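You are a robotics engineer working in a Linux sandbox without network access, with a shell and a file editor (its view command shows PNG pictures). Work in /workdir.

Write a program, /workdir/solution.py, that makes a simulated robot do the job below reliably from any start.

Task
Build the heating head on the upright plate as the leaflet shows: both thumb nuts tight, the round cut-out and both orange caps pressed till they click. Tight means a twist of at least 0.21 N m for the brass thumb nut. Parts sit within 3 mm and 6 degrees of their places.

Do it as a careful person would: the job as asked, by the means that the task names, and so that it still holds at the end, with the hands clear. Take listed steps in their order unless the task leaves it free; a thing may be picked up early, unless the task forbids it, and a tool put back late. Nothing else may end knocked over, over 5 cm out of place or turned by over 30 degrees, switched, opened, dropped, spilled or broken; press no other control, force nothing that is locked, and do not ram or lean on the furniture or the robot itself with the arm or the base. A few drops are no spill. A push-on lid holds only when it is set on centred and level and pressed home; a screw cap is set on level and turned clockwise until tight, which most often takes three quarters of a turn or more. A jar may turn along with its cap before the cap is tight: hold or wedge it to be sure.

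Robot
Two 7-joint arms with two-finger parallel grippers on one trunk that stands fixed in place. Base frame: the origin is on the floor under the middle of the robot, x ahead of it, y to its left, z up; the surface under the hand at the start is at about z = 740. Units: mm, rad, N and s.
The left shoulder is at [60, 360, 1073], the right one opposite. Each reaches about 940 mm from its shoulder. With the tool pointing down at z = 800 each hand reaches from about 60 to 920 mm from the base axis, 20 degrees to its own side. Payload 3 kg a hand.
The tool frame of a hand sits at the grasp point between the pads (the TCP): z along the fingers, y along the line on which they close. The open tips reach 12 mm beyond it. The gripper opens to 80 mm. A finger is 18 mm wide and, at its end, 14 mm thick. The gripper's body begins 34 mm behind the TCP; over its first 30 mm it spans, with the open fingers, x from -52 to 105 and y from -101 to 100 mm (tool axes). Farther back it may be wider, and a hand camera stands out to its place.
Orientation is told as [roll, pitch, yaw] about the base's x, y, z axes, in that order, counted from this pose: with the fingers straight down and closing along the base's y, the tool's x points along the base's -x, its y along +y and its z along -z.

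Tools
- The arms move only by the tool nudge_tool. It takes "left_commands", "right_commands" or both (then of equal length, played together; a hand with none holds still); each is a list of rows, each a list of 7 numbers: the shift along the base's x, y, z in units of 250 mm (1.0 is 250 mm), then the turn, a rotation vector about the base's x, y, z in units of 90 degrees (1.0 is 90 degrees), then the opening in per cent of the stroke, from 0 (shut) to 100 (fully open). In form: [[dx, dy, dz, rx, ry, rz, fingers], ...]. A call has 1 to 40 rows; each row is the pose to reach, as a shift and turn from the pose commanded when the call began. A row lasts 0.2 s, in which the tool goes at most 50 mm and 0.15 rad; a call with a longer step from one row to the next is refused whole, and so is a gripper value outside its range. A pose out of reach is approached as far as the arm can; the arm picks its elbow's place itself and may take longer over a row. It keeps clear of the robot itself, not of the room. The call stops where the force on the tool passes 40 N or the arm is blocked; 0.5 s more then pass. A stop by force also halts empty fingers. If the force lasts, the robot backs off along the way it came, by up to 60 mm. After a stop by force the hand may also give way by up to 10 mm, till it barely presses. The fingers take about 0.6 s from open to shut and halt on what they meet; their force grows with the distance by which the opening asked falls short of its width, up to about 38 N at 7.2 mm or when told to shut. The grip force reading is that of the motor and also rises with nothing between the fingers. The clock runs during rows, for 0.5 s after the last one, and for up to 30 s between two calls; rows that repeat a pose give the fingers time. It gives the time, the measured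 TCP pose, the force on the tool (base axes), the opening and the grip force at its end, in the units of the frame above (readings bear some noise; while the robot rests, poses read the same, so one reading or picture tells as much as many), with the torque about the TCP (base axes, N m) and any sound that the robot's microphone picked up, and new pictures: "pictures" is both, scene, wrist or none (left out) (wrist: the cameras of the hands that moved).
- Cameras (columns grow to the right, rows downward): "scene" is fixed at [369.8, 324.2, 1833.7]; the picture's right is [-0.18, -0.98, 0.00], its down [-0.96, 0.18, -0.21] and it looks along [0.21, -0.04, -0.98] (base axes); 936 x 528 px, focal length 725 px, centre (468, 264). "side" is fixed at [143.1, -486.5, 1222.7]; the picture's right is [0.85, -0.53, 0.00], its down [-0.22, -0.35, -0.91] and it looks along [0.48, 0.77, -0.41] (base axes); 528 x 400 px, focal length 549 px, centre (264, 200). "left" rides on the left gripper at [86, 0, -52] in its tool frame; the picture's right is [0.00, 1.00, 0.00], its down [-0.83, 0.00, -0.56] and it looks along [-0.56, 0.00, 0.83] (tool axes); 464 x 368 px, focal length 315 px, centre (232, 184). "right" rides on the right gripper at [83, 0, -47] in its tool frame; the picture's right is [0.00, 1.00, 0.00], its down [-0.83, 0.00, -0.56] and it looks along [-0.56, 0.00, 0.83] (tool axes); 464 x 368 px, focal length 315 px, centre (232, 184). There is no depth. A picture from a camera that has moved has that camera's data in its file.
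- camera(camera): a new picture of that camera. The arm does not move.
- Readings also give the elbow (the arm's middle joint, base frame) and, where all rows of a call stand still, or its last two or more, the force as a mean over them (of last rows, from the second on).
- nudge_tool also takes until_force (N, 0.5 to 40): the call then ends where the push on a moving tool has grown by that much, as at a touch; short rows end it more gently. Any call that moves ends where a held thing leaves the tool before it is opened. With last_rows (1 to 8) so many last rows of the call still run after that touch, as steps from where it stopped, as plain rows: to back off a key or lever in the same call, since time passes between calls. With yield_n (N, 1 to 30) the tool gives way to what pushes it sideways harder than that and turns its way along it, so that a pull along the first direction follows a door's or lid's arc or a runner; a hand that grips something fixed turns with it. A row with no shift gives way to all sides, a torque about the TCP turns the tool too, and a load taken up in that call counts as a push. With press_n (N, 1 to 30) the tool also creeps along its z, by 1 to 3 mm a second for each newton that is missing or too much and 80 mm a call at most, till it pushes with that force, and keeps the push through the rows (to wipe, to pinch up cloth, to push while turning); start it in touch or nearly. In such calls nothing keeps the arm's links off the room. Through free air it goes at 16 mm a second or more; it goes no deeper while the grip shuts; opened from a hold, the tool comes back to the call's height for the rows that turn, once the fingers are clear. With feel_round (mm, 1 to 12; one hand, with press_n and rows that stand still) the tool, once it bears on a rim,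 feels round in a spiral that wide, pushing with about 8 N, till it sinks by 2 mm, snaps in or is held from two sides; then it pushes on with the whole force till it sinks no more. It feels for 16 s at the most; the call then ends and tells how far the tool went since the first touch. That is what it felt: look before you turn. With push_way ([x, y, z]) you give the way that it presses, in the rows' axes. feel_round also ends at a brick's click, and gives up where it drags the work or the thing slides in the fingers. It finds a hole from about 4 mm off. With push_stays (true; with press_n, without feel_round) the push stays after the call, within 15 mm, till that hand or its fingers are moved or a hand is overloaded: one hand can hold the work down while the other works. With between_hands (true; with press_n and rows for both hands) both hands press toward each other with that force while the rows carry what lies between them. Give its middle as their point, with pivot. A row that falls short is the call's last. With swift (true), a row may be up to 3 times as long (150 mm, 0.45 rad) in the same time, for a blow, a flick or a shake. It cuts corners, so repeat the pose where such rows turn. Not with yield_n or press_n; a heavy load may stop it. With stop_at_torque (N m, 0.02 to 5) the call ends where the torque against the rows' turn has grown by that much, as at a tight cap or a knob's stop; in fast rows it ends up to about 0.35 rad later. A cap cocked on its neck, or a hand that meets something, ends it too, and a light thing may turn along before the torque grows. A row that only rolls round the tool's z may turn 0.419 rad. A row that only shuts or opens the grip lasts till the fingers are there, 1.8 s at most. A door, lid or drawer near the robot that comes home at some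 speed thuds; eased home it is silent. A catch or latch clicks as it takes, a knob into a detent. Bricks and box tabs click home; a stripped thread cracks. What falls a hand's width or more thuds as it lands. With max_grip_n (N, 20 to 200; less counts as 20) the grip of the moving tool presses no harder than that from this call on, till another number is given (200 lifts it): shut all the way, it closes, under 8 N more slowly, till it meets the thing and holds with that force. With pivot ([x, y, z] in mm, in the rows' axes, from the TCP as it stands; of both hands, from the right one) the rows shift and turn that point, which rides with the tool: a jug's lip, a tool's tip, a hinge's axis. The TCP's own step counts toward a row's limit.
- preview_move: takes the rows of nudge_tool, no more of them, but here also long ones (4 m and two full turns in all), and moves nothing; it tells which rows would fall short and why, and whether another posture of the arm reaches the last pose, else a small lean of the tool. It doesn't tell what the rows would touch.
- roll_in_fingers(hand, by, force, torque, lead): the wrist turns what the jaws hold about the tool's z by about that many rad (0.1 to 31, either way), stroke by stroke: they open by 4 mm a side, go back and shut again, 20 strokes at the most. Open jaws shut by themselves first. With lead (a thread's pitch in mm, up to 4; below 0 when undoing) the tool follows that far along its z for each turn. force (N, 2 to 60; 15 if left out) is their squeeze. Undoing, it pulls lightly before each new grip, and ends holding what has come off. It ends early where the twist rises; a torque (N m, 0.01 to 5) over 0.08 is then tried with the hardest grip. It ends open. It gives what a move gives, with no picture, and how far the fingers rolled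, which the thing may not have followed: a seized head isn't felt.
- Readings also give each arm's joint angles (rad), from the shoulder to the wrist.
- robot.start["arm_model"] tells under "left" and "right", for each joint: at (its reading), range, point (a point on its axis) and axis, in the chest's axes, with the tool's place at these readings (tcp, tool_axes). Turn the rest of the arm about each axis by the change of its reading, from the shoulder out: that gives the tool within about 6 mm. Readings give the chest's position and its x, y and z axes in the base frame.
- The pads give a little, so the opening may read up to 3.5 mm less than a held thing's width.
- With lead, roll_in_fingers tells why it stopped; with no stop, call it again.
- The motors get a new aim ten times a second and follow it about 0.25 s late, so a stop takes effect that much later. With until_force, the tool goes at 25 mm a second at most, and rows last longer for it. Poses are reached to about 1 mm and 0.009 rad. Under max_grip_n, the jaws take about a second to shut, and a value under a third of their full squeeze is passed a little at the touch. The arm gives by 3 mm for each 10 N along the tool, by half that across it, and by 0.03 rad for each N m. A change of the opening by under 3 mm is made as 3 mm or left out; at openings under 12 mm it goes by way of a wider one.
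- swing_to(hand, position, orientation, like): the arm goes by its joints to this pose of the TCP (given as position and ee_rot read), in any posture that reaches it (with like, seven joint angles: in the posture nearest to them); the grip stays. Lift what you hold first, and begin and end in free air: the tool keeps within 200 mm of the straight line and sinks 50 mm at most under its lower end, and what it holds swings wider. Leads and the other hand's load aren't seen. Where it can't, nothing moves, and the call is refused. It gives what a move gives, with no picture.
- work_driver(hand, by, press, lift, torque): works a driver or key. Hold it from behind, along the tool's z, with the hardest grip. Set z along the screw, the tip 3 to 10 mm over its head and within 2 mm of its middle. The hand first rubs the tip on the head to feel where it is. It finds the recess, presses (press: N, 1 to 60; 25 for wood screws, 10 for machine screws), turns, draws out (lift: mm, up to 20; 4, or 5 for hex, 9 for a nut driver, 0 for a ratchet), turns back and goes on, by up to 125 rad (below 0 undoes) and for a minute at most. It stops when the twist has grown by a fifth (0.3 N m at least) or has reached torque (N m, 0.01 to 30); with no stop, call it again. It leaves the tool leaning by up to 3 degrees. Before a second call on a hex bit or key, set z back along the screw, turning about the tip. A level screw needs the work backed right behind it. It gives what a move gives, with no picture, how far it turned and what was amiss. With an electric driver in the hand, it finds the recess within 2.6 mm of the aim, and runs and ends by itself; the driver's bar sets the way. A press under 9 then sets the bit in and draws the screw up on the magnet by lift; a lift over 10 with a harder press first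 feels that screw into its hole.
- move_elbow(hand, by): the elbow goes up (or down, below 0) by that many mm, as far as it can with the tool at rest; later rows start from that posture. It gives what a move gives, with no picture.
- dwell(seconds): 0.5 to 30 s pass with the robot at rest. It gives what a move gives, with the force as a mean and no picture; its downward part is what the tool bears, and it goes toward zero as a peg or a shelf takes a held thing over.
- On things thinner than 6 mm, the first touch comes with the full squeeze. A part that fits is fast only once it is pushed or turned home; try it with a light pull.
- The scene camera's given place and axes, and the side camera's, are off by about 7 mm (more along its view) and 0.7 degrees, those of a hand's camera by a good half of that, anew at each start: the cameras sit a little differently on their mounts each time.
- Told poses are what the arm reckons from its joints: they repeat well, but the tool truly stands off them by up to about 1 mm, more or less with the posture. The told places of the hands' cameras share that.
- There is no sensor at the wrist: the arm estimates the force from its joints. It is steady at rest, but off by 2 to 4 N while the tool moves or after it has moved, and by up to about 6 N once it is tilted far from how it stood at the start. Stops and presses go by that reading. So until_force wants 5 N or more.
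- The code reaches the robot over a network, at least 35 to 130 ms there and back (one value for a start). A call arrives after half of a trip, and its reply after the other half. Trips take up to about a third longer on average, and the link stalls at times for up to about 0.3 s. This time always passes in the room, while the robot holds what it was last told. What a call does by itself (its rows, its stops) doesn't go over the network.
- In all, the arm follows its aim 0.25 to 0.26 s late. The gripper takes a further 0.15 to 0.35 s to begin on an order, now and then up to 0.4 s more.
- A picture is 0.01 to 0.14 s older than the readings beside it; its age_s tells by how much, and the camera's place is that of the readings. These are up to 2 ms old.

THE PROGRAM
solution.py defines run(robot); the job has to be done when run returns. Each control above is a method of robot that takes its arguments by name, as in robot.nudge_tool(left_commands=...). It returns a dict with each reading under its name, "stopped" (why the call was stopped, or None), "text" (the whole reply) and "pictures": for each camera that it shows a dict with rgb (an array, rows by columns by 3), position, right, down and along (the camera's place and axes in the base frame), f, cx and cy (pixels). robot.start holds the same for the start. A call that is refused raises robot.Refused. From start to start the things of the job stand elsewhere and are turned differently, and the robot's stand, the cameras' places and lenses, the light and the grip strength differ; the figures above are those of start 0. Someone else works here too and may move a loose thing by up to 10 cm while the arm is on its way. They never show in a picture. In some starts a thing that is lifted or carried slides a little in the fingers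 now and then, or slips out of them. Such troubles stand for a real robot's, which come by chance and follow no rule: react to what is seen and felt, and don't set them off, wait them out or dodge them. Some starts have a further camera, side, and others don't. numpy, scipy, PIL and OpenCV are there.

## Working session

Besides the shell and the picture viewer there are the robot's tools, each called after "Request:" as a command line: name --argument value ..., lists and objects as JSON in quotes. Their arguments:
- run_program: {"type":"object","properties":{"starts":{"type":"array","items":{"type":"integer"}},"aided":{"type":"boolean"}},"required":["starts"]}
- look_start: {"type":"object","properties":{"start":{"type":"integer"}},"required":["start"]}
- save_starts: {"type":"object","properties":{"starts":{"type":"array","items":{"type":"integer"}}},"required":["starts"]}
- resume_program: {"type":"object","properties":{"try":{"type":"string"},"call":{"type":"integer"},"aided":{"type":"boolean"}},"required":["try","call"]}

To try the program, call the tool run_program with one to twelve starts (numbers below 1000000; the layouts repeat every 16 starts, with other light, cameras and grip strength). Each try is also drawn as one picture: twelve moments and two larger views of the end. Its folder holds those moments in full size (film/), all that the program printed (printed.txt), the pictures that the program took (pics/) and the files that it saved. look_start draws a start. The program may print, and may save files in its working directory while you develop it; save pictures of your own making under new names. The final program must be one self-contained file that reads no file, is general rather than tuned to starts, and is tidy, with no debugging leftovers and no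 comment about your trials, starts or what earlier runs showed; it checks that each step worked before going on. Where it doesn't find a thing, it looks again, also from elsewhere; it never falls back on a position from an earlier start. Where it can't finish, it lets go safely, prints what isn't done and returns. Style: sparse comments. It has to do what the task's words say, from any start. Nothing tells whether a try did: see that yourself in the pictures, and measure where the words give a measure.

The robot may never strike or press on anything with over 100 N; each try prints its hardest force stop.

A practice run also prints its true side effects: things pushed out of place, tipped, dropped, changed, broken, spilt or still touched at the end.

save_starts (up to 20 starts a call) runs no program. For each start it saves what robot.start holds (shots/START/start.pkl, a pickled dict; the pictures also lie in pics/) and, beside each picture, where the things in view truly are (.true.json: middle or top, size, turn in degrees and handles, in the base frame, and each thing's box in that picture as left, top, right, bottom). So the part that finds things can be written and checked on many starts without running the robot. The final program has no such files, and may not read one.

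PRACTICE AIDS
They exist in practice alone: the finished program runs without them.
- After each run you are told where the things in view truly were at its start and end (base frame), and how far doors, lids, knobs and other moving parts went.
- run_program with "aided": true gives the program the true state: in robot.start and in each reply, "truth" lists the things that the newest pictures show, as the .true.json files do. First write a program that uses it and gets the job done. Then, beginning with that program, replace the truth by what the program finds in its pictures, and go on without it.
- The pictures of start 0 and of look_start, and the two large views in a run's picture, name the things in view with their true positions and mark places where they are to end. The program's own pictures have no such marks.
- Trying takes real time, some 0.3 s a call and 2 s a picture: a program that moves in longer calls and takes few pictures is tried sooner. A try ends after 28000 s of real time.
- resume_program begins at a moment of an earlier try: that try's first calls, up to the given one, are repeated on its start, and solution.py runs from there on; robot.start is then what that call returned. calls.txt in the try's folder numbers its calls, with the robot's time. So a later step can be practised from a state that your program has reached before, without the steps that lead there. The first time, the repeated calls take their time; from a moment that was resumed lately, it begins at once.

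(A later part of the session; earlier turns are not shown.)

```bash
cd /workdir && cat src/d_plan.py
```

```text
# ---------------------------------------------------------------- free space

CORNER, CELLS = np.array([150, -400]), np.array([950, 1500])
WORKTOP = np.array([(290, -200), (900, 950)])
PITCH_RANGE, WALL = (-31 * DEG, 50 * DEG), 1025.0


def on_worktop(points, margin):
    return ((points[..., :2] > WORKTOP[0] + margin) & (points[..., :2] < WORKTOP[1] - margin)).all(-1)


def surface(low, high, spacing):
    """Points over the faces of a box."""
    ticks = [np.linspace(a, b, int(np.ceil((b - a) / spacing)) + 1) for a, b in zip(low, high)]
    grid = np.stack(np.meshgrid(*ticks), -1).reshape(-1, 3)
    return grid[((grid == low) | (grid == high)).any(1)]


def finger_points(width, slack):
    """What the fingers sweep as they shut on a thing of that width, from `slack` further out."""
    inner, outer = width / 2, width / 2 + slack
    one = [surface((-9, inner, -6), (9, outer + 14, TIP), 3)]
    one += [surface((-10.5, inner + 0.3 * back, -back), (10.5, outer + min(26, 11 + 0.6 * back), -back), 4)
            for back in range(10, 36, 4)]
    return np.vstack([np.vstack(one), np.vstack(one) * (1, -1, 1)])


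BODY = np.vstack([surface((-18, -101, -50), (18, 101, -34), 7), surface((-24, -101, -92), (24, 101, -56), 9),
                  surface((-53, -19, -80), (-24, 19, -42), 8), surface((24, -9, -72), (88, 9, -54), 8),
                  apply(pose((86, 0, -52)) @ turn(Y, -34 * DEG), surface((-12, -13, -23), (12, 13, 2), 7))])
WRIST = np.vstack([loop(circle(radius, 36), -back) for back, radius in ((96, 34), (106, 45), (125, 45), (150, 47),
                                                                         (175, 50), (205, 54))])
BOWL = np.array([(np.cos(2.4 * i) * np.sin(a), np.sin(2.4 * i) * np.sin(a), -np.cos(a))
                 for i, a in enumerate(np.arccos(np.linspace(1, 0, 45)))])


def link_points(kinematics, joints):
    """The underside of the links above the hand, as a chain of balls."""
    tools, axes, points = kinematics.forward(joints)
    along, forearm, hinge, wrist = tools[:, :3, 2], axes[:, 4], axes[:, 5], points[:, 5]
    neck = tools[:, :3, 3] - 207 * along
    balls = [((neck + wrist) / 2, 50), (wrist, 55), (wrist + 40 * hinge, 55), (wrist + 80 * hinge, 52),
             (wrist + 75 * hinge + 60 * forearm, 40)]
    balls += [(wrist + back * forearm + 30 * hinge, 65) for back in (130, 190, 250)]
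    return np.hstack([centre[:, None] + radius * BOWL for centre, radius in balls])


class Terrain:
    """The height of all that stands about. A hand that is clear of it is also clear further up."""

    def __init__(self, things, clutter=TABLE):
        points = np.vstack([np.zeros((0, 3, 3)), *[thing.mesh.triangles for thing in things]])
        depth = 1e4 / (points[..., 2:] - 600)
        _, near = rasterize(np.dstack([(points[..., 1::-1] - CORNER[::-1]) * depth, depth]), 1, (0, 0), CELLS[::-1])
        clutter = np.broadcast_to(np.float32(clutter), CELLS // 5).repeat(5, 0).repeat(5, 1)
        self.maps = {0: np.maximum(np.float32(600 + 1e4 * near), clutter)}

    def heights(self, points, margin=0):
        if margin not in self.maps:
            disc = np.hypot(*np.indices((2 * margin + 1,) * 2) - margin) < margin + 0.4
            self.maps[margin] = cv2.dilate(self.maps[0], disc.astype(np.uint8))
        cells = (points[..., :2] - CORNER + 0.5).astype(int).clip(0, CELLS - 1)
        return self.maps[margin][cells[..., 0], cells[..., 1]]

    def sink(self, points, margin):
        return (self.heights(points, margin) - points[..., 2]).max(-1)

    def lift(self, tools, points, margin):
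        """How far each tool pose has to rise for these points of it to be clear."""
        return np.concatenate([self.sink(points @ some[:, :3, :3].transpose(0, 2, 1) + some[:, None, :3, 3], margin)
                               for some in np.array_split(tools, 1 + len(tools) // 80)])

    def hand_lift(self, tools, width, slack, margin, headroom=1.0):
        return np.maximum(self.lift(tools, finger_points(width, slack), margin) + headroom,
                          self.lift(tools, np.vstack([BODY, WRIST]), margin + 3) + margin + 1)

    def arm_lift(self, kinematics, joints, margin):
        return self.sink(link_points(kinematics, joints), margin) + margin / 2


def raised(tools, lifts):
    result = np.array(tools)
    result[..., 2, 3] += lifts
    return result


def past_wall(tools, kinematics, joints):
    """How far the hand or the links reach beyond the line that they must keep from the side wall."""
    hand = tools[:, 1, :3] @ BODY.T + tools[:, 1, 3:]
    return np.maximum(hand.max(1), link_points(kinematics, joints)[..., 1].max(1)) - WALL


def strain(tools, terrain, kinematics):
    """What tool poses cost by bringing the arm near its limits or its links near things."""
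    joints, room = kinematics.solve(tools)
    costs = 10 * (0.35 - room).clip(0) + (0.3 * terrain.arm_lift(kinematics, joints, 14)).clip(0, 8)
    beyond = past_wall(tools, kinematics, joints)
    barred = (room < 0.08) | (terrain.arm_lift(kinematics, joints, 3) > 0) | (beyond > 0)
    return np.where(barred, np.inf, costs + 0.05 * (beyond + 40).clip(0))


def first_fit(tools, costs, terrain, kinematics):
    """The least cost, the arm's strain included, and the number of the tool pose that has it."""
    best, order = (np.inf, None), np.argsort(costs)[:np.isfinite(costs).sum()]
    for first in range(0, min(len(order), 1500), 60):
        batch = order[first:first + 60]
        if costs[batch[0]] >= best[0]:
            break
        total = costs[batch] + strain(tools[batch], terrain, kinematics)
        if total.min() < best[0]:
            best = total.min(), batch[total.argmin()]
    return best


def tool_grid(yaws, pitches, rolls=(0,), *extras):
    """Tool poses at the origin for all combinations of these angles in degrees, and those combinations."""
    yaw, pitch, roll, *extras = (a.ravel() for a in np.meshgrid(yaws, pitches, rolls, *extras))
    angles = np.array([yaw, roll, pitch]) * DEG
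    tools = np.tile(np.eye(4), (len(yaw), 1, 1))
    tools[:, :3, :3] = Rotation.from_euler("ZXY", angles.T).as_matrix() @ DOWN[:3, :3]
    return tools, angles[0], angles[2], angles[1], *extras


def plan_view(target, distance, terrain, lowest, kinematics, mount, start, earlier):
    """A tool pose that shows a point from about that far, and from another side than the earlier eyes did."""
    tools, _, _, _, far = tool_grid(np.arange(0, 360, 20), (-10, 5, 20, 35), (0,), (1, 1.25, 1.55, 1.9, 2.4))
    back = tools[:, :3, :3] @ mount[:3, :3] @ unit((0, 0.1, -1))
    tools[:, :3, 3] = target + back * distance * far[:, None] - tools[:, :3, :3] @ mount[:3, 3]
    sight = target + back[:, None] * np.arange(12, distance, 5)[:, None]
    turned = np.arccos(((tools[:, :3, :3] * start[:3, :3]).sum((1, 2)) / 2 - 0.5).clip(-1, 1))
    costs = 4 * (far - 1) + 0.4 * turned + 2 * (0.85 - back[:, 2]).clip(0)
    costs += 3.0 * (terrain.sink(sight, 0) > 0) + 3.0 * (terrain.sink(sight, 9) > 0)
    for eye in earlier:
        costs += 5 * np.exp((back @ unit(eye - target) - 1) / 0.1)
    costs[(terrain.hand_lift(tools, 40, 20, 9, 12) > 0) | (tools[:, 2, 3] < lowest + TIP)] = np.inf
    _, index = first_fit(tools, costs, terrain, kinematics)
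    return None if index is None else tools[index]


def plan_route(start, joints, end, terrain, lowest, kinematics, opening, load):
    """Waypoints that rise and cross over to a pose; they turn the wrist the way it can go."""
    path = kinematics.forward(np.linspace(joints, kinematics.solve(end)[0][0], 25))[0]
    path[:, :3, 3] += np.linspace(start[:3, 3] - path[0, :3, 3], end[:3, 3] - path[-1, :3, 3], len(path))
    postures = kinematics.solve(path)[0]
    path[:, 1, 3] -= past_wall(path, kinematics, postures).clip(0)
    path[0], path[-1] = start, end
    steps = np.array([gap(a, b) for a, b in zip(path, path[1:])]).sum(0)
    margin = 3 if gap(start, raised(end, start[2, 3] - end[2, 3]))[0] < 10 and steps[1] < 0.1 else 12
    dense = np.array([blend(a, b, share) for a, b in zip(path, path[1:]) for share in (0, 0.33, 0.67)])
    points = np.vstack([finger_points(opening, 0)[::3], BODY, WRIST, load])
    lifts = np.maximum(terrain.lift(dense, points, margin) + margin,
                       terrain.arm_lift(kinematics, postures, 20).repeat(3)[:-3])
    if margin > 3:
        lifts = np.maximum(lifts, lowest - (dense[:, 2, :3] @ points.T + dense[:, 2, 3:]).min(1))
    height = max(start[2, 3], end[2, 3], (dense[:, 2, 3] + lifts).max())
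    count = int(np.clip(max(steps[0] / 36, steps[1] / 0.12) + 2, 2, len(path)))
    across = [blend(path[int(i)], path[min(int(i) + 1, len(path) - 1)], i % 1)
              for i in np.linspace(0, len(path) - 1, count)]
    return [raised(tool, height - tool[2, 3]) for tool in across]


# ---------------------------------------------------------------- grasps

@dataclass
class Hold:
    """How a part is held: all in its own frame."""
    width: float
    zone: tuple
    tips: float
    across: np.ndarray = None
    centre: tuple = (0, 0)
    slides: tuple = (0, -3, 3, -6, 6)
    lean: float = 11 * DEG


LONG = {"across": X, "slides": (0, -10, 10, -22, 22, -35, 35, -46, 46, -56, 56)}
HOLDS = {
    "element": Hold(42, (66, 118), 102, Y, slides=(0,), lean=42 * DEG),
    "link": Hold(13, (22, 36.5), 28, lean=21 * DEG), "sensor": Hold(13, (30, 42), 32, lean=21 * DEG),
    "bead": Hold(15, (0.7, 12.3), 3), "spacer": Hold(16, (0.7, 17.3), 6),
    "shield": Hold(53, (0, 12), 1.5, **LONG), "pad": Hold(44, (0, 10), 1.5, **LONG),
    "flange": Hold(50, (0, 10), 1.5, **LONG),
    "tag": Hold(15.5, (1, 9), 1.5, Y, (-28.5, 0), (0, -3, 3, 6, 9, 12, 14)),
    "washer": Hold(16, (0, 1.8), -1, slides=(0, -3, 3)),
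    "nut": Hold(28, (5.7, 14.3), 7, lean=5 * DEG), "cutout": Hold(16, (0.8, 16), 5),
    "bush": Hold(15, (8, 18.3), 9.5), "cap": Hold(13, (0, 14), 3),
}
STUBBY = ("bead", "spacer", "nut", "cutout", "bush", "cap")
CLEARANCES = ((5.0, 3, 0.0), (3.5, 2, 1.0), (2.0, 1, 3.0))
TOPPLES, TWO_STAGES = 20 * DEG, 11.0


@dataclass
class Grasp:
    """A firm grasp squares the part up in the jaws; any other only serves to move it."""
    tool: np.ndarray
    opening: float
    cost: float
    firm: bool = True


def overhang(tools):
    """How far the pads reach below the TCP."""
    return 9 * np.abs(tools[..., 2, 0]) - TIP * tools[..., 2, 2]


def righting_pitch(name, in_hand):
    """The hand's pitch at which a part that is held like this stands upright."""
    axis = in_hand[..., :3, 2]
    if name in EITHER_WAY_UP:
        axis = axis * np.where(axis[..., 2:] > 0, -1, 1)
    return np.arctan2(axis[..., 0], -axis[..., 2])


def grasp_candidates(thing, firm):
    """Tool poses round a part, the line that each one grips, and what it costs by its awkwardness alone."""
    hold, axis = HOLDS[thing.name], thing.pose[:3, 2]
    across = np.cross(Z, axis) if hold.across is None else thing.pose[:3, :3] @ hold.across
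    any_skew = not firm and thing.name in STUBBY
    yaws = heading(across) / DEG + (np.arange(0, 360, 10) if any_skew or hold.across is None and abs(axis[2]) > 0.98
                                    else np.add.outer((-90, 90), (0, -8, 8)).ravel())
    rolls = (0, -7, 7, -14, 14) if firm else (0, -12, 12, -22, 22)
    tools, yaw, pitch, roll, slide = tool_grid(yaws, (0, -10, 10, -20, 20, -30, 30, 40, 50), rolls, hold.slides)
    closing = tools[:, :3, 1]
    skew = np.arcsin(np.abs(closing @ axis).clip(0, 1)) if hold.across is None else np.arccos(
        np.abs(closing @ across).clip(0, 1))
    low, high = hold.zone
    line = apply(thing.pose, [(*hold.centre, z) for z in np.linspace(max(low, high - 18), high, 15)])
    way = np.column_stack([np.cos(yaw), np.sin(yaw), 0 * yaw]) if hold.across is None else np.cross(axis, across)
    sideways = way * slide[:, None]
    tips = apply(thing.pose, (*hold.centre, hold.tips))[2] if axis[2] > 0.9 else line[:, 2].min() - 5
    tools[:, :3, 3] = line.mean(0) + sideways - (TIP - 2 if thing.name == "washer" else 3) * tools[:, :3, 2]
    tools[:, 2, 3] = tips + overhang(tools)
    lines = line + sideways[:, None] * (hold.across is not None)
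    costs = 1.5 * np.abs(pitch) + 3 * np.abs(roll) + np.abs(slide) * (0.06 if hold.across is X else 0.25)
    costs += 14 * skew if firm else TWO_STAGES + 1 + 5 * np.minimum(skew, np.pi / 2 - skew)
    costs += 3 * (np.abs(slide) > 25) + 8 * (not firm and axis[2] < -0.5 and thing.name not in EITHER_WAY_UP)
    keep = skew < (np.inf if any_skew else (16 if firm else 40) * DEG)
    return tools[keep], lines[keep], costs[keep]


def regrasp_costs(thing, tools):
    """What it costs that a part cannot go straight to its place from these grasps."""
    hold = HOLDS[thing.name]
    in_hand = inverse(tools) @ thing.pose
    pitch = righting_pitch(thing.name, in_hand)
    rest = pitch.clip(*PITCH_RANGE)
    up = np.column_stack([np.sin(rest), 0 * rest, -np.cos(rest)])
    foot = in_hand[:, :3, :3] @ (*hold.centre, 0) + in_hand[:, :3, 3]
    fall = (foot * up).sum(1) + 9 * np.abs(up[:, 0]) - TIP * up[:, 2] + 1
    fall, tilt = fall.clip(0) * (thing.name not in EITHER_WAY_UP), np.abs(pitch - rest)
    stays_over = (np.abs(pitch) > 100 * DEG) * 3 * tilt
    costs = np.where(tilt < TOPPLES, 3 + 12 * tilt + 0.6 * fall, TWO_STAGES + stays_over * (thing.pose[2, 2] < -0.5))
    return (np.abs(pitch) > hold.lean) * costs


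def plan_grasp(thing, terrain, kinematics):
    """The best way to take a part from a terrain that leaves it out; None if there is no room."""
    hold, best = HOLDS[thing.name], None
    length, headroom = min(hold.zone[1] - hold.zone[0], 18), -0.5 if thing.name == "washer" else 1.0
    for firm in (True, False):
        tools, lines, costs = grasp_candidates(thing, firm)
        width = hold.width if firm else np.hypot(hold.width, np.ptp(thing.shape.corners[:, 2]) * (thing.name in STUBBY))
        for tool in thing.shunned:
            costs += 3 * (np.abs(tools[:, :3, 1] @ tool[:3, 1]) > 0.93) + (tools[:, :3, 0] @ tool[:3, 0] > 0.98)
        batches = np.array_split(np.argsort(costs), 1 + len(costs) // 300)
        for batch, (slack, margin, penalty) in itertools.product(batches, CLEARANCES):
            if not len(batch) or best and costs[batch[0]] + penalty >= best.cost:
                continue
            lifts = terrain.lift(tools[batch], finger_points(width, slack)[::5], margin) + headroom
            near = batch[lifts < (16 if thing.pose[2, 2] < 0.9 else hold.zone[1] - hold.tips)]
            if not len(near):
                continue
            poses = raised(tools[near], terrain.hand_lift(tools[near], width, slack, margin, headroom).clip(0))
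            local = (lines[near] - poses[:, None, :3, 3]) @ poses[:, :3, :3]
            share = ((np.abs(local[..., 0]) < 8) & (local[..., 2] > -6)
                     & (local[..., 2] < TIP + 2 * (not firm))).mean(1)
            total = costs[near] + penalty + firm * regrasp_costs(thing, poses)
            total += 5 * (1 - share * length / min(0.85 * length, 9)).clip(0)
            total[share * length < min(0.7 * length, 3.5)] = np.inf
            cost, index = first_fit(poses, total, terrain, kinematics)
            if index is not None and (not best or cost < best.cost):
                best = Grasp(poses[index], min(width + 2 * slack, FULL_OPENING), cost, firm)
    return best


def squared_up(name, in_hand):
    """Where the shutting jaws bring a part that stood like this between them."""
    hold = HOLDS[name]
    middle = apply(in_hand, (*hold.centre, np.mean(hold.zone)))
    way = in_hand[:3, :3] @ (Z if hold.across is None else hold.across)
    aligned = unit(way * (1, 0, 1)) if hold.across is None else Y * np.sign(way[1])
    swing = spin(unit(np.cross(way, aligned)) * angle_between(way, aligned))
    return pose(middle * (1, 0, 1), swing) @ pose(-middle) @ in_hand


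def plan_release(part, goals, terrain, kinematics, most, costs=0.0):
    """The best tool pose that brings a held part to one of these poses, or at most `most` above it."""
    tools, width, best = np.asarray(goals) @ inverse(part.pose), part.gripped, None
    for slack, margin, penalty in ((5.0, 4, 0.0), (4.0, 2, 0.5), (2.5, 1, 1.5)):
        lifts = terrain.hand_lift(tools, width, slack, margin, 0.3).clip(0)
        total = np.where(lifts <= most, costs + penalty + 0.15 * lifts, np.inf)
        cost, index = first_fit(raised(tools, lifts), total, terrain, kinematics)
        if index is not None and (not best or cost < best.cost):
            best = Grasp(raised(tools[index], lifts[index]), width + 2 * slack, cost)
    return best


def open_spots(terrain, near, radius, shoulder):
    """Bare places on the table that the hand gets at from all sides, and what each costs."""
    heights = terrain.maps[0][::5, ::5]
    places = np.moveaxis(np.indices(heights.shape), 0, -1) * 5.0 + CORNER
    room = [5 * ndimage.distance_transform_edt(heights < TABLE + above) for above in (2, 25, 60)]
    costs = (0.15 * (radius + 35 - room[0]).clip(0) + 0.03 * (100 - room[1]).clip(0) + 0.03 * (160 - room[2]).clip(0)
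             + 0.02 * (np.abs(np.linalg.norm(places - shoulder[:2], axis=-1) - 470) - 70).clip(0)
             + 0.003 * np.linalg.norm(places - near[:2], axis=-1))
    costs[(room[0] < radius + 8) | ~on_worktop(places, 90)] = np.inf
    for _ in range(4):
        best = np.unravel_index(costs.argmin(), costs.shape)
        yield places[best], costs[best]
        costs[np.linalg.norm(places - places[best], axis=-1) < 50] = np.inf


def plan_set_down(part, tool, terrain, kinematics):
    """How to put a held part on a bare place: upright if the hand can tilt that far, else turned by a quarter."""
    pitch, upright = np.arcsin(tool[2, 0]), righting_pitch(part.name, part.pose)
    nearest = np.clip(upright, *np.multiply(PITCH_RANGE, 1.8 if HOLDS[part.name].across is X else 1))
    if part.firm and (abs(upright - nearest) < TOPPLES or abs(wrap(upright - pitch)) > 120 * DEG):
        pitch = nearest
    else:
        tool = pose(tool[:3, 3]) @ turn(Z, np.pi / 2) @ pose(rotation=tool[:3, :3])
    goals, costs = [], []
    for spot, cost in open_spots(terrain, tool[:3, 3], part.shape.radius, kinematics.points[0]):
        for yaw in np.arange(0, 360, 15) * DEG:
            goal = Thing(part.name, tool_pose((0, 0, 0), yaw, pitch) @ part.pose)
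            goals.append(shift(*spot - goal.centre[:2], TABLE - goal.mesh.triangles[..., 2].min()) @ goal.pose)
            costs.append(cost + 0.3 * gap(tool, tool_pose(tool[:3, 3], yaw, pitch))[1])
    return plan_release(part, goals, terrain, kinematics, 25, np.array(costs))


def plan_drag(part, terrain, kinematics):
    """Tool poses from and to which the shut fingers can slide a part, to where it can be grasped."""
    points, paths = part.mesh.triangles.reshape(-1, 3), []
    floor, slides = points[:, 2].min(), (0, -55, 55) if HOLDS[part.name].across is X else (0,)
    for angle, distance in itertools.product(np.arange(0, 360, 15) * DEG, (25, 50, 90, 140)):
        path = np.outer(np.linspace(0, distance, 2 + distance // 6), (np.cos(angle), np.sin(angle), 0))
        if (terrain.heights(points[::3] + path[1:, None], 4 * (distance > 25)).max() < floor + 2
                and on_worktop(part.centre + path[-1], 30)):
            paths.append(path)
    tall = np.argwhere(terrain.maps[0][::5, ::5] > floor + 25) * 5 + CORNER
    paths.sort(key=lambda p: norm(p[-1]) / 8 - np.linalg.norm(tall - (part.centre + p[-1])[:2], axis=1).min(initial=130))
    tools, _, pitch, roll, slide = tool_grid(np.arange(0, 360, 15), np.arange(-28, 50, 7), (0, -10, 10), slides)
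    spots = part.centre + np.outer(slide, part.pose[:3, 1])
    tools[:, :3, 3] = spots - TIP * tools[:, :3, 2]
    tools[:, 2, 3] = Terrain([part]).heights(spots, 8) + overhang(tools)
    costs = 3 * np.abs(pitch) + 5 * np.abs(roll) + strain(tools, terrain, kinematics)
    costs[terrain.hand_lift(tools, 0, 0, 2, 0) > 0] = np.inf
    chosen, best = np.argsort(costs)[:60], (np.inf, None)
    for path in paths[:30 * np.isfinite(costs).any()]:
        along = np.array([pose(step) @ tools[chosen] for step in path[::-3]]).reshape(-1, 4, 4)
        worst = np.where(terrain.hand_lift(along, 0, 0, 2, 0) > 0, np.inf, strain(along, terrain, kinematics))
        total = costs[chosen] + worst.reshape(-1, len(chosen)).max(0) + 0.01 * norm(path[-1])
        total += 0.02 * np.abs(slide[chosen]) * (2 - np.sign(slide[chosen]) * (unit(path[-1]) @ part.pose[:3, 1]))
        moved, tool = Thing(part.name, pose(path[-1]) @ part.pose), tools[chosen[total.argmin()]]
        grasp = total.min() < best[0] and plan_grasp(moved, terrain, kinematics)
        if grasp and total.min() + grasp.cost < best[0]:
            best = total.min() + grasp.cost, (tool, pose(path[-1]) @ tool)
    return best[1]
```

```bash
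cd /workdir && cat src/f_bench.py
```

```text
# ---------------------------------------------------------------- the bench

UNSEEN, FAR, NEAR = 1002.0, 380.0, 125.0
PARKED, HOME = tool_pose((300, -500, 1120)), tool_pose((450, 360, 1080))
MOUNT_SPREAD, ON_TABLE = (3, 3, 3, 0.015, 0.015, 0.015), (15, 15, 0.1, 0.001, 0.001, 1)
RESTING, NUDGED, SURE = (1.5, 1.5, 0.7, 0.04, 0.04, 0.05), (5, 5, 0.5, 0.02, 0.02, 0.2), 0.5


class Setback(Exception):
    """A move or a look did not work out; the step is worth another try."""


class Hopeless(Exception):
    """The job cannot go on."""


def worktop_grid(columns, rows):
    """Points spread over the worktop, in the order of a winding path."""
    xs, ys = (np.linspace(low, high, 2 * count + 1)[1::2] for low, high, count in zip(*WORKTOP, (columns, rows)))
    return [np.array([x, y, TABLE]) for i, x in enumerate(xs) for y in ys[::(-1) ** (i + 1)]]


class Bench:
    """The working arm, and what is known of the things on the table."""

    def __init__(self, robot):
        self.robot, self.arm = robot, Arm(robot, "left")
        chest = pose(robot.start["chest position"], np.transpose(robot.start["chest axes"]))
        self.kinematics = Kinematics(robot.start["arm_model"]["left"], chest)
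        self.camera = Camera(self.picture(), self.arm.pose)
        self.fixtures, self.head, self.loose, self.held = [], [], [], None
        self.clutter, self.caution, self.plate_rest, self.last_places = UNSEEN, 0.0, None, {}

    @property
    def things(self):
        return self.fixtures + self.head + self.loose

    @property
    def lowest(self):
        """The height that clears any loose part, should one stand where it isn't expected."""
        tall_one_missing = not any(thing.name == "element" for thing in [*self.things, self.held or self.camera])
        return TABLE + (135 if tall_one_missing else 55) + self.caution

    def named(self, name):
        return [thing for thing in self.things if thing.name == name]

    def terrain(self, *without):
        return Terrain([thing for thing in self.things if thing not in without], self.clutter)

    # ------------------------------------------------------------ moving

    def move(self, *waypoints, **options):
        """Tells why the move ended early, if it did. A part that leaves the hand is a setback."""
        stopped = self.arm.move(*waypoints, **options)
        if self.held and self.arm.width < 0.4 * self.held.gripped:
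            name, self.held = self.held.name, None
            self.last_places[name] = self.arm.position
            raise Setback(f"the {name} slipped out of the fingers")
        return stopped

    def load(self):
        """Points round the held part, in the tool frame."""
        return apply(self.held.pose, surface(*self.held.shape.corners[[0, -1]], 6)) if self.held else np.zeros((1, 3))

    def route(self, goal, terrain):
        arm = self.arm
        return plan_route(arm.aim, arm.joints, goal, terrain, self.lowest, self.kinematics,
                          max(arm.opening, arm.width), self.load())

    def travel(self, goal, terrain=None):
        """Goes over everything to a pose in free air."""
        terrain = terrain or self.terrain()
        for attempt in range(2):
            if attempt or self.twisted():
                self.move(*self.route(HOME, terrain))
                self.arm.swing(self.arm.aim, self.kinematics.solve(self.arm.aim)[0][0])
            route = self.route(goal, terrain)
            landing = [raised(goal, 10)] if route[-1][2, 3] > goal[2, 3] + 20 else []
            stopped = self.move(*route, *landing, goal, rest=1)
            if stopped == "off course" and gap(self.arm.pose, goal)[0] < 6:
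                stopped = self.move(goal, rest=1)
            if stopped != "off course":
                break
        if stopped:
            self.caution = min(self.caution + 30, 90)
            self.move(pose(25 * unit(route[0][:3, 3] - self.arm.position) + 10 * Z) @ self.arm.aim, step=8)
            raise Setback("the arm was stopped on its way")

    def cleared(self, tool, terrain):
        """The pose raised till the hand and its load have room."""
        lift = max(terrain.hand_lift(tool[None], self.arm.width, 0, 8, 8)[0], terrain.lift(tool[None], self.load(), 8)[0] + 8)
        return raised(tool, max(lift, 0))

    def twisted(self):
        """Whether the elbow has drifted far from the posture that the plans count on."""
        joints, room = self.kinematics.solve(self.arm.aim)
        return room[0] > 0 and abs(self.arm.joints[2] - joints[0, 2]) > 0.55

    def lower(self, goal, step=2.5):
        """Goes gently to a pose or to the first touch, and tells how far short it stopped."""
        self.move(goal, step=step, until_force=6)
        return self.arm.position[2] - goal[2, 3]

    def withdraw(self):
        """Rises till the fingers are free to open and shut."""
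        lift = self.terrain().hand_lift(self.arm.aim[None], 0, 40, 6, 8)[0]
        self.move(*[raised(self.arm.aim, height) for height in (4, 12, 25, max(lift, 45))], rest=1)

    # ------------------------------------------------------------ looking

    def picture(self):
        return self.robot.camera(camera="left")["pictures"]["left"]

    def look(self):
        return View(self.picture(), self.arm.pose, self.arm.width, self.camera)

    def go_to_see(self, target, distance, earlier=()):
        terrain = self.terrain()
        tool = plan_view(target, distance, terrain, self.lowest, self.kinematics, self.camera.pose, self.arm.aim,
                         [view.camera()[:3, 3] for view in earlier])
        if tool is not None:
            with suppress(Setback):
                self.travel(tool, terrain)
                return True
        return False

    def look_at(self, target, distance, count, earlier=()):
        """Views of a point from different sides."""
        views = []
        for _ in range(count):
            if self.go_to_see(target, distance, [*earlier, *views]):
                views.append(self.look())
        return views

    def survey(self):
        """Finds the fixtures, measures how the camera sits on the hand, and lists the loose parts."""
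        self.fixtures, self.head, self.loose, self.clutter = [], [], [], UNSEEN
        shots = [(self.picture(), self.arm.pose, self.arm.width)
                 for target in worktop_grid(3, 5) if self.go_to_see(target, FAR)]
        self.camera.balance([picture for picture, _, _ in shots])
        views = [View(*shot, self.camera) for shot in shots]
        self.find_fixtures(views)
        if not self.named("stand"):
            raise Setback("the upright plate was not found")
        self.clutter = Search(views, self.fixtures).clutter().clip(TABLE + 130)
        stand = self.named("stand")[0]
        close = self.look_at(stand.pose[:3, 3] + PLATE_HEIGHT * Z, 190, 5)
        views += close
        self.find_fixtures(views)
        stand = self.named("stand")[0]
        self.fixtures.remove(stand)
        self.fixtures.append(Thing("holder", stand.pose))
        self.head = [Thing("plate", stand.pose @ shift(z=PLATE_HEIGHT))]
        fit(self.head, windows_on(self.head, close, self.things), (2, 2, 0.5, 0.005, 0.02, 0.02))
        self.plate_rest = self.head[0].pose
        search = Search(views, self.things)
        self.loose = search.find_parts()
        self.clutter = search.clutter()

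    def find_fixtures(self, views):
        search = Search(views, [])
        for name in FIXTURES:
            search.add(*search.find(name))
        self.fixtures = search.known
        for _ in range(2 * bool(self.fixtures)):
            for thing in self.fixtures:
                thing.pose = shift(*thing.pose[:2, 3], TABLE) @ turn(Z, heading(thing.pose[:3, 0]))
            fit(self.fixtures, windows_on(self.fixtures, views, [], detail=1), ON_TABLE, mount_spread=MOUNT_SPREAD)

    def still_there(self, part, views):
        """False if the views show that a part has gone; one that was only nudged is followed."""
        windows = windows_on([part], views, self.things, detail=2)
        (score, area), usual = agreement(part, windows), min(part.score, 0.7)
        if area < 60 or score > 0.8 * usual:
            return True
        before = part.pose
        fit([part], windows, NUDGED, (4, 3, 2, 1.5))
        if agreement(part, windows)[0] > max(score + 0.1, 0.8 * usual):
            return True
        part.pose = before
        return score > 0.45 * usual

    def review(self, views, doubted=None):
        """Brings the list of loose parts into line with these views."""
        gone = []
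        for part in self.loose:
            if part is doubted or not self.still_there(part, views):
                gone.append(part)
        self.loose = [part for part in self.loose if part not in gone]
        search = Search(views, self.things)
        found = search.find_parts()
        self.loose, self.clutter = self.loose + found, search.clutter(self.clutter)
        for part in gone:
            again = [new for new in found if new.name == part.name and norm(new.centre - part.centre) < 30]
            if again:
                again[0].shunned = part.shunned
            elif part.score > SURE:
                self.last_places[part.name] = part.centre

    def confirm(self, name, refuted):
        """Looks closely at the likely parts of a kind till one is borne out; gives it with those views."""
        for _ in range(6):
            guesses = [part for part in self.loose if part.name == name
                       and sum(norm(part.centre - place) < 12 for place in refuted) < 2]
            if not guesses:
                return None
            guess = max(guesses, key=lambda part: part.score - 0.1 * len(part.shunned))
            views = self.look_at(guess.centre, NEAR + 1.2 * guess.shape.radius, 2)
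            self.review(views, guess)
            least = SURE - 0.1 * any(norm(guess.centre - place) < 5 for place in refuted)
            for part in self.loose:
                if part.name == name and norm(part.centre - guess.centre) < 30 and part.score > least:
                    return part, views
            refuted.append(guess.centre)
        return None

    def locate(self, name):
        """A loose part and close views of it. One that is missing is looked for, first where it was last."""
        refuted, views = [], []
        found = self.confirm(name, refuted)
        for grid, distance in ((worktop_grid(4, 7), 260), (worktop_grid(5, 10), 190)):
            while grid and not found:
                last = self.last_places.get(name, self.head[0].centre)
                grid.sort(key=lambda point: -norm((point - last)[:2]) - norm((point - self.arm.position)[:2]) / 2)
                views = views[-2:] + self.look_at(grid.pop(), distance, 1, views[-2:])
                self.review(views)
                found = self.confirm(name, refuted)
        if not found:
            raise Hopeless(f"the {name} was not found")
        return found

    def sight_head(self, views, guide):
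        """Measures the plate together with all that is on it, then one piece on its own."""
        others = [*self.things, *filter(None, [self.held])]
        whole = Thing("head", self.plate_rest, shape=join([piece.shape.at(piece.place) for piece in self.head]))
        fit([whole], windows_on([whole], views, [other for other in others if other not in self.head], detail=2),
            (1.5, 1.5, 0.5, 0.004, 0.015, 0.015))
        for piece in self.head:
            piece.pose = whole.pose @ piece.place
        self.plate_rest = blend(self.plate_rest, whole.pose, 0.3)
        fit([guide], windows_on([guide], views, others), (0.7, 0.7, 0.3, 0.01, 0.02, 0.01), (2, 1.5, 1.2))

    def sight_held(self, view):
        """Measures how the part sits in the fingers; it may have slid downward or swung about the jaws."""
        part = self.held
        spread = (*(0.4 + 3 * np.abs(view.tool[2, :3]) * (1, 0, 1)), 0.01, 0.06, 0.01)
        windows = windows_on([part], [view], self.things, margin=16)
        fit([part], windows, spread, (4, 3, 2, 1.5, 1.2))
        part.score = agreement(part, windows)[0]
```

```bash
cd /workdir && cat src/g_job.py
```

```text
# ---------------------------------------------------------------- the job

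@dataclass
class Step:
    """Where a part goes, in the plate's frame. It meets its guide at the height `entry`,
    and may be let go at most `fall` above its seat."""
    name: str
    seat: tuple
    entry: float
    guide: str
    fall: float


def pair(name, y, z, *rest):
    return [Step(name, (0, side * y, z), *rest) for side in (1, -1)]


STEPS = [
    Step("element", (0, 0, -61), 0, "plate", 10),
    Step("link", (0, WELL, -22), 0, "plate", 16), Step("sensor", (0, -WELL, -30), 0, "plate", 20),
    *pair("bead", PIN, 3, 59, "element", 35), *pair("spacer", STUD, 0, 48, "plate", 25),
    Step("shield", (0, 0, 8), 49, "plate", 12), Step("pad", (0, 0, 20), 59, "plate", 10),
    Step("flange", (0, 0, 30), 59, "plate", 10),
    Step("tag", (0, STUD, 40), 48, "plate", 4), Step("washer", (0, -STUD, 40), 48, "plate", 4),
    *pair("nut", STUD, 42, 48, "plate", 5), Step("cutout", (0, 0, 36), 40, "flange", 0.3),
    *pair("bush", PIN, 32, 59, "element", 16), *pair("cap", PIN, 52, 59, "element", 0.3),
]
RACK_STEPS = {name: Step(name, seat, 34, "rack", 12)
              for name, seat in (("element", (30, 0, 4)), ("link", (-28, 22, 14)), ("sensor", (-28, 62, 6)))}
STROKE, NUDGE, THREAD_PITCH, TIGHT, HARDEST_PRESS = 4.55, 0.35, 1.0, 0.2, 28.0


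class Job(Bench):
    """Takes the parts and puts them in their places."""

    def pick(self, name):
        arm = self.arm
        part, views = self.locate(name)
        for _ in range(3):
            grasp = plan_grasp(part, self.terrain(part), self.kinematics)
            if not grasp:
                return self.drag(part)
            arm.opening, planned = grasp.opening, part.pose
            self.travel(self.cleared(raised(grasp.tool, 30), self.terrain()))
            views.append(self.look())
            if not self.still_there(part, views[-1:]):
                self.review(views[-1:], part)
                raise Setback(f"the {name} is no longer where it was")
            views = views[-1:] if norm(part.centre - Thing(name, planned).centre) > 1 else views
            fit([part], windows_on([part], views, self.things), RESTING, (2, 1.5, 1.2))
            moved = part.centre - Thing(name, planned).centre
            if norm(moved) < 2.5:
                return self.seize(part, pose(moved) @ grasp.tool, grasp)
        raise Setback(f"the {name} could not be measured")

    def seize(self, part, tool, grasp):
        arm = self.arm
        part.shunned = [*part.shunned, tool]
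        self.move(raised(tool, 22))
        if self.lower(tool) > 2.5:
            raise Setback(f"the fingers met something on their way to the {part.name}")
        arm.grip(0)
        if arm.width < 1:
            arm.grip(grasp.opening)
            raise Setback(f"the fingers missed the {part.name}")
        self.loose.remove(part)
        self.held, part.held, part.gripped = part, True, arm.width
        part.firm = grasp.firm and -4.5 < arm.width - HOLDS[part.name].width < 1.5
        part.pose = inverse(arm.pose) @ part.pose
        if part.firm:
            part.pose = squared_up(part.name, part.pose)
        if part.name in EITHER_WAY_UP and part.pose[2, 2] > 0:
            part.move(np.r_[0, 0, 0, np.pi * part.pose[:3, 1]])
        self.move(raised(arm.aim, 6), self.cleared(raised(arm.aim, 30), self.terrain()), step=8, rest=1)
        self.sight_held(self.look())

    def drag(self, part):
        """Slides a part out from where the hand has no room, under the shut fingertips."""
        path = plan_drag(part, self.terrain(part), self.kinematics)
        if not path:
            part.shunned = [*part.shunned, self.arm.aim]
            raise Setback(f"there is no room to take the {part.name}")
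        self.arm.opening, travel = 0, path[1] @ inverse(path[0])
        self.travel(raised(path[0], 15))
        self.lower(raised(path[0], -4), 1.5)
        self.move(travel @ self.arm.aim, step=6, press_n=7, push_way=[0, 0, -1])
        part.pose = travel @ part.pose
        self.withdraw()
        self.arm.opening = FULL_OPENING / 2

    def let_go(self, opening):
        part, self.held = self.held, None
        part.pose, part.held = self.arm.pose @ part.pose, False
        self.arm.grip(min(opening, FULL_OPENING))
        self.withdraw()

    def set_down(self):
        """Puts the held part where it can be taken afresh; a slender one goes into the rack."""
        part, step = self.held, RACK_STEPS.get(self.held.name)
        place = self.choose_place(step) if step and self.named("rack") else None
        if place is not None:
            self.insert(step, place)
        else:
            release = plan_set_down(part, self.arm.aim, self.terrain(), self.kinematics)
            if not release:
                raise Hopeless(f"there is no room to put the {part.name} down")
            self.travel(raised(release.tool, 15))
            self.lower(raised(release.tool, -0.7), 2)
            self.let_go(release.opening)
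        part.score, part.shunned = 1.0, []
        self.loose.append(part)

    def guide_frame(self, step):
        """The frame of the step's seat, as its guide tells it."""
        guide = self.named(step.guide)[0]
        return guide.pose @ inverse(guide.place)

    def choose_place(self, step):
        """The seat, turned so that the hand has most room; None if the part must be taken afresh."""
        part, frame = self.held, self.guide_frame(step)
        lean = angle_between(part.pose[:3, 2], -Z)
        if not part.firm or lean > (65 * DEG if part.name in RACK_STEPS else HOLDS[part.name].lean + 8 * DEG):
            return None
        spins = [0] if part.name == "tag" else [0, 180] if part.name in LARGE else range(0, 360, 6)
        places = np.array([pose(step.seat) @ turn(Z, angle * DEG) for angle in spins])
        joints = self.kinematics.solve(frame @ places @ inverse(part.pose))[0]
        if part.name == "nut":
            costs = 10 * np.abs(joints[:, 6] - self.kinematics.high[6] + 0.42)
        else:
            costs = 0.1 * np.abs(joints[:, 6] - self.arm.joints[6])
        release = plan_release(part, frame @ places, self.terrain(), self.kinematics, step.fall, costs)
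        if not release:
            return None
        return min(places, key=lambda place: gap(frame @ place, release.tool @ part.pose)[1])

    def insert(self, step, place):
        """Brings the held part over its guide by sight, lowers it and lets it go."""
        part, guide, views = self.held, self.named(step.guide)[0], []

        def tool_at(height):
            return self.guide_frame(step) @ shift(z=height - step.seat[2]) @ place @ inverse(part.pose)

        hover = tool_at(step.entry + 25)
        aside = unit(hover[:3, 1] * (1, 1, 0)) * (part.gripped / 2 + 32) * (-1 if hover[0, 1] > 0 else 1)
        self.travel(self.cleared(pose(aside) @ hover, self.terrain()))
        for attempt in range(4):
            views = views[:1] + [self.look()]
            self.sight_held(views[-1])
            self.sight_head(views, guide)
            distance, angle = gap(self.arm.aim, tool_at(step.entry + 8))
            if attempt and distance < 3 and angle < 4 * DEG:
                break
            self.travel(tool_at(step.entry + 8))
        release = plan_release(part, [self.guide_frame(step) @ place], self.terrain(), self.kinematics, step.fall + 1)
        if not release or part.score < 0.35:
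            part.firm = False
            raise Setback(f"the {part.name} has shifted in the fingers")
        self.move(tool_at(step.entry + 6))
        if part.name == "nut":
            self.screw(tool_at(step.entry - 1), release.opening)
        elif part.name in ("cutout", "cap"):
            self.click(release.tool)
        else:
            self.slide_in(release.tool)
        self.let_go(release.opening)
        part.place, part.pose = place, self.guide_frame(step) @ place

    def feel_for_hole(self, force, radius):
        self.move(self.arm.aim, rest=3, press_n=force, feel_round=radius, push_way=[0, 0, -1])

    def slide_in(self, tool):
        if self.lower(tool) > 2.5:
            self.feel_for_hole(6, 4)
            if self.lower(raised(self.arm.aim, tool[2, 3] - self.arm.aim[2, 3])) > 3:
                raise Setback(f"the {self.held.name} did not go in")

    def click(self, tool):
        """Presses the held part down a millimetre at a time, till it is heard to snap in."""
        arm = self.arm
        arm.sounds, idle = "", arm.force[2]
        self.lower(tool, 1.5)
        while "snap" not in arm.sounds and arm.force[2] - idle < HARDEST_PRESS and arm.position[2] > tool[2, 3] - 3:
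            self.move(raised(arm.aim, -1))
        if "snap" not in arm.sounds:
            self.move(raised(arm.pose, 1))
            self.feel_for_hole(22, 3)
        if "snap" not in arm.sounds:
            raise Setback(f"the {self.held.name} did not click")
        self.move(raised(arm.aim, -1))
        self.move(arm.pose)

    def screw(self, tool, opening):
        """Sets the held nut on its stud and turns it, stroke by stroke, till it is tight."""
        arm, nut = self.arm, self.held
        if self.lower(raised(tool, -3), 1.5) < 0.3:
            raise Setback("the nut missed its stud")
        axis = (arm.aim @ nut.pose)[:3, 3] * (1, 1, 0)
        start = tool_pose(axis + Z * (self.head[0].pose[2, 3] + 53 + TIP), heading(arm.aim[:3, 1]) - np.pi / 2)
        angles, resisted = np.arange(NUDGE, STROKE + 0.01, NUDGE), 0
        for stroke in range(16):
            sink = THREAD_PITCH / (2 * np.pi) + (0 if stroke else 1 / STROKE)
            poses = [pose(axis - Z * sink * angle) @ turn(Z, -angle) @ pose(-axis) @ arm.aim for angle in angles]
            for rows in [poses] if stroke < 4 else [[row] for row in poses]:
                arm.play(rows)
                resisted += stroke >= 4 and arm.read("wrist_torque")[2] > TIGHT
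                if resisted >= 4:
                    return
            arm.grip(opening)
            arm.play([pose(axis) @ turn(Z, -angle) @ pose(-axis) @ start for angle in [*angles[::-1], 0]])
            arm.grip(0)
            if arm.width < nut.gripped - 4:
                break
        self.let_go(opening)
        self.last_places["nut"] = axis
        raise Setback("the nut did not take the thread")

    def verify(self, part):
        """Whether a part that was let go is seen in its seat; the pictures correct its pose."""
        views = [self.look()]
        for last in (False, True):
            self.head.append(part)
            self.sight_head(views, self.head[0])
            seat, windows = part.pose, windows_on([part], views, self.things)
            fit([part], windows, (0.7, 0.7, 3, 0.03, 0.03, 0.05), (4, 3, 2, 1.5, 1.2))
            part.score, area = agreement(part, windows)
            if part.score > 0.4 and area > 30 and gap(part.pose, seat)[0] < 3:
                return
            self.head.remove(part)
            if not last:
                views += self.look_at(part.centre, NEAR + 1.2 * part.shape.radius, 2, views)
        self.last_places[part.name] = part.centre
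        self.review(views)
        raise Setback(f"the {part.name} is not in its seat")

    def do(self, step):
        failures, reason = 0, f"no way was found to hold the {step.name} for its place"
        for _ in range(24):
            try:
                part = self.held
                if not part:
                    failures = 0
                    self.pick(step.name)
                    continue
                place = self.choose_place(step) if failures < 2 else None
                if place is None:
                    self.set_down()
                    continue
                self.insert(step, place)
                return self.verify(part)
            except Setback as setback:
                failures, reason = failures + 1, setback
                self.withdraw()
        raise Hopeless(reason)


def run(robot):
    Arm(robot, "right").move(PARKED)
    job = Job(robot)
    job.arm.opening = FULL_OPENING / 2
    job.survey()
    for step in STEPS:
        job.do(step)
    job.travel(HOME)
```

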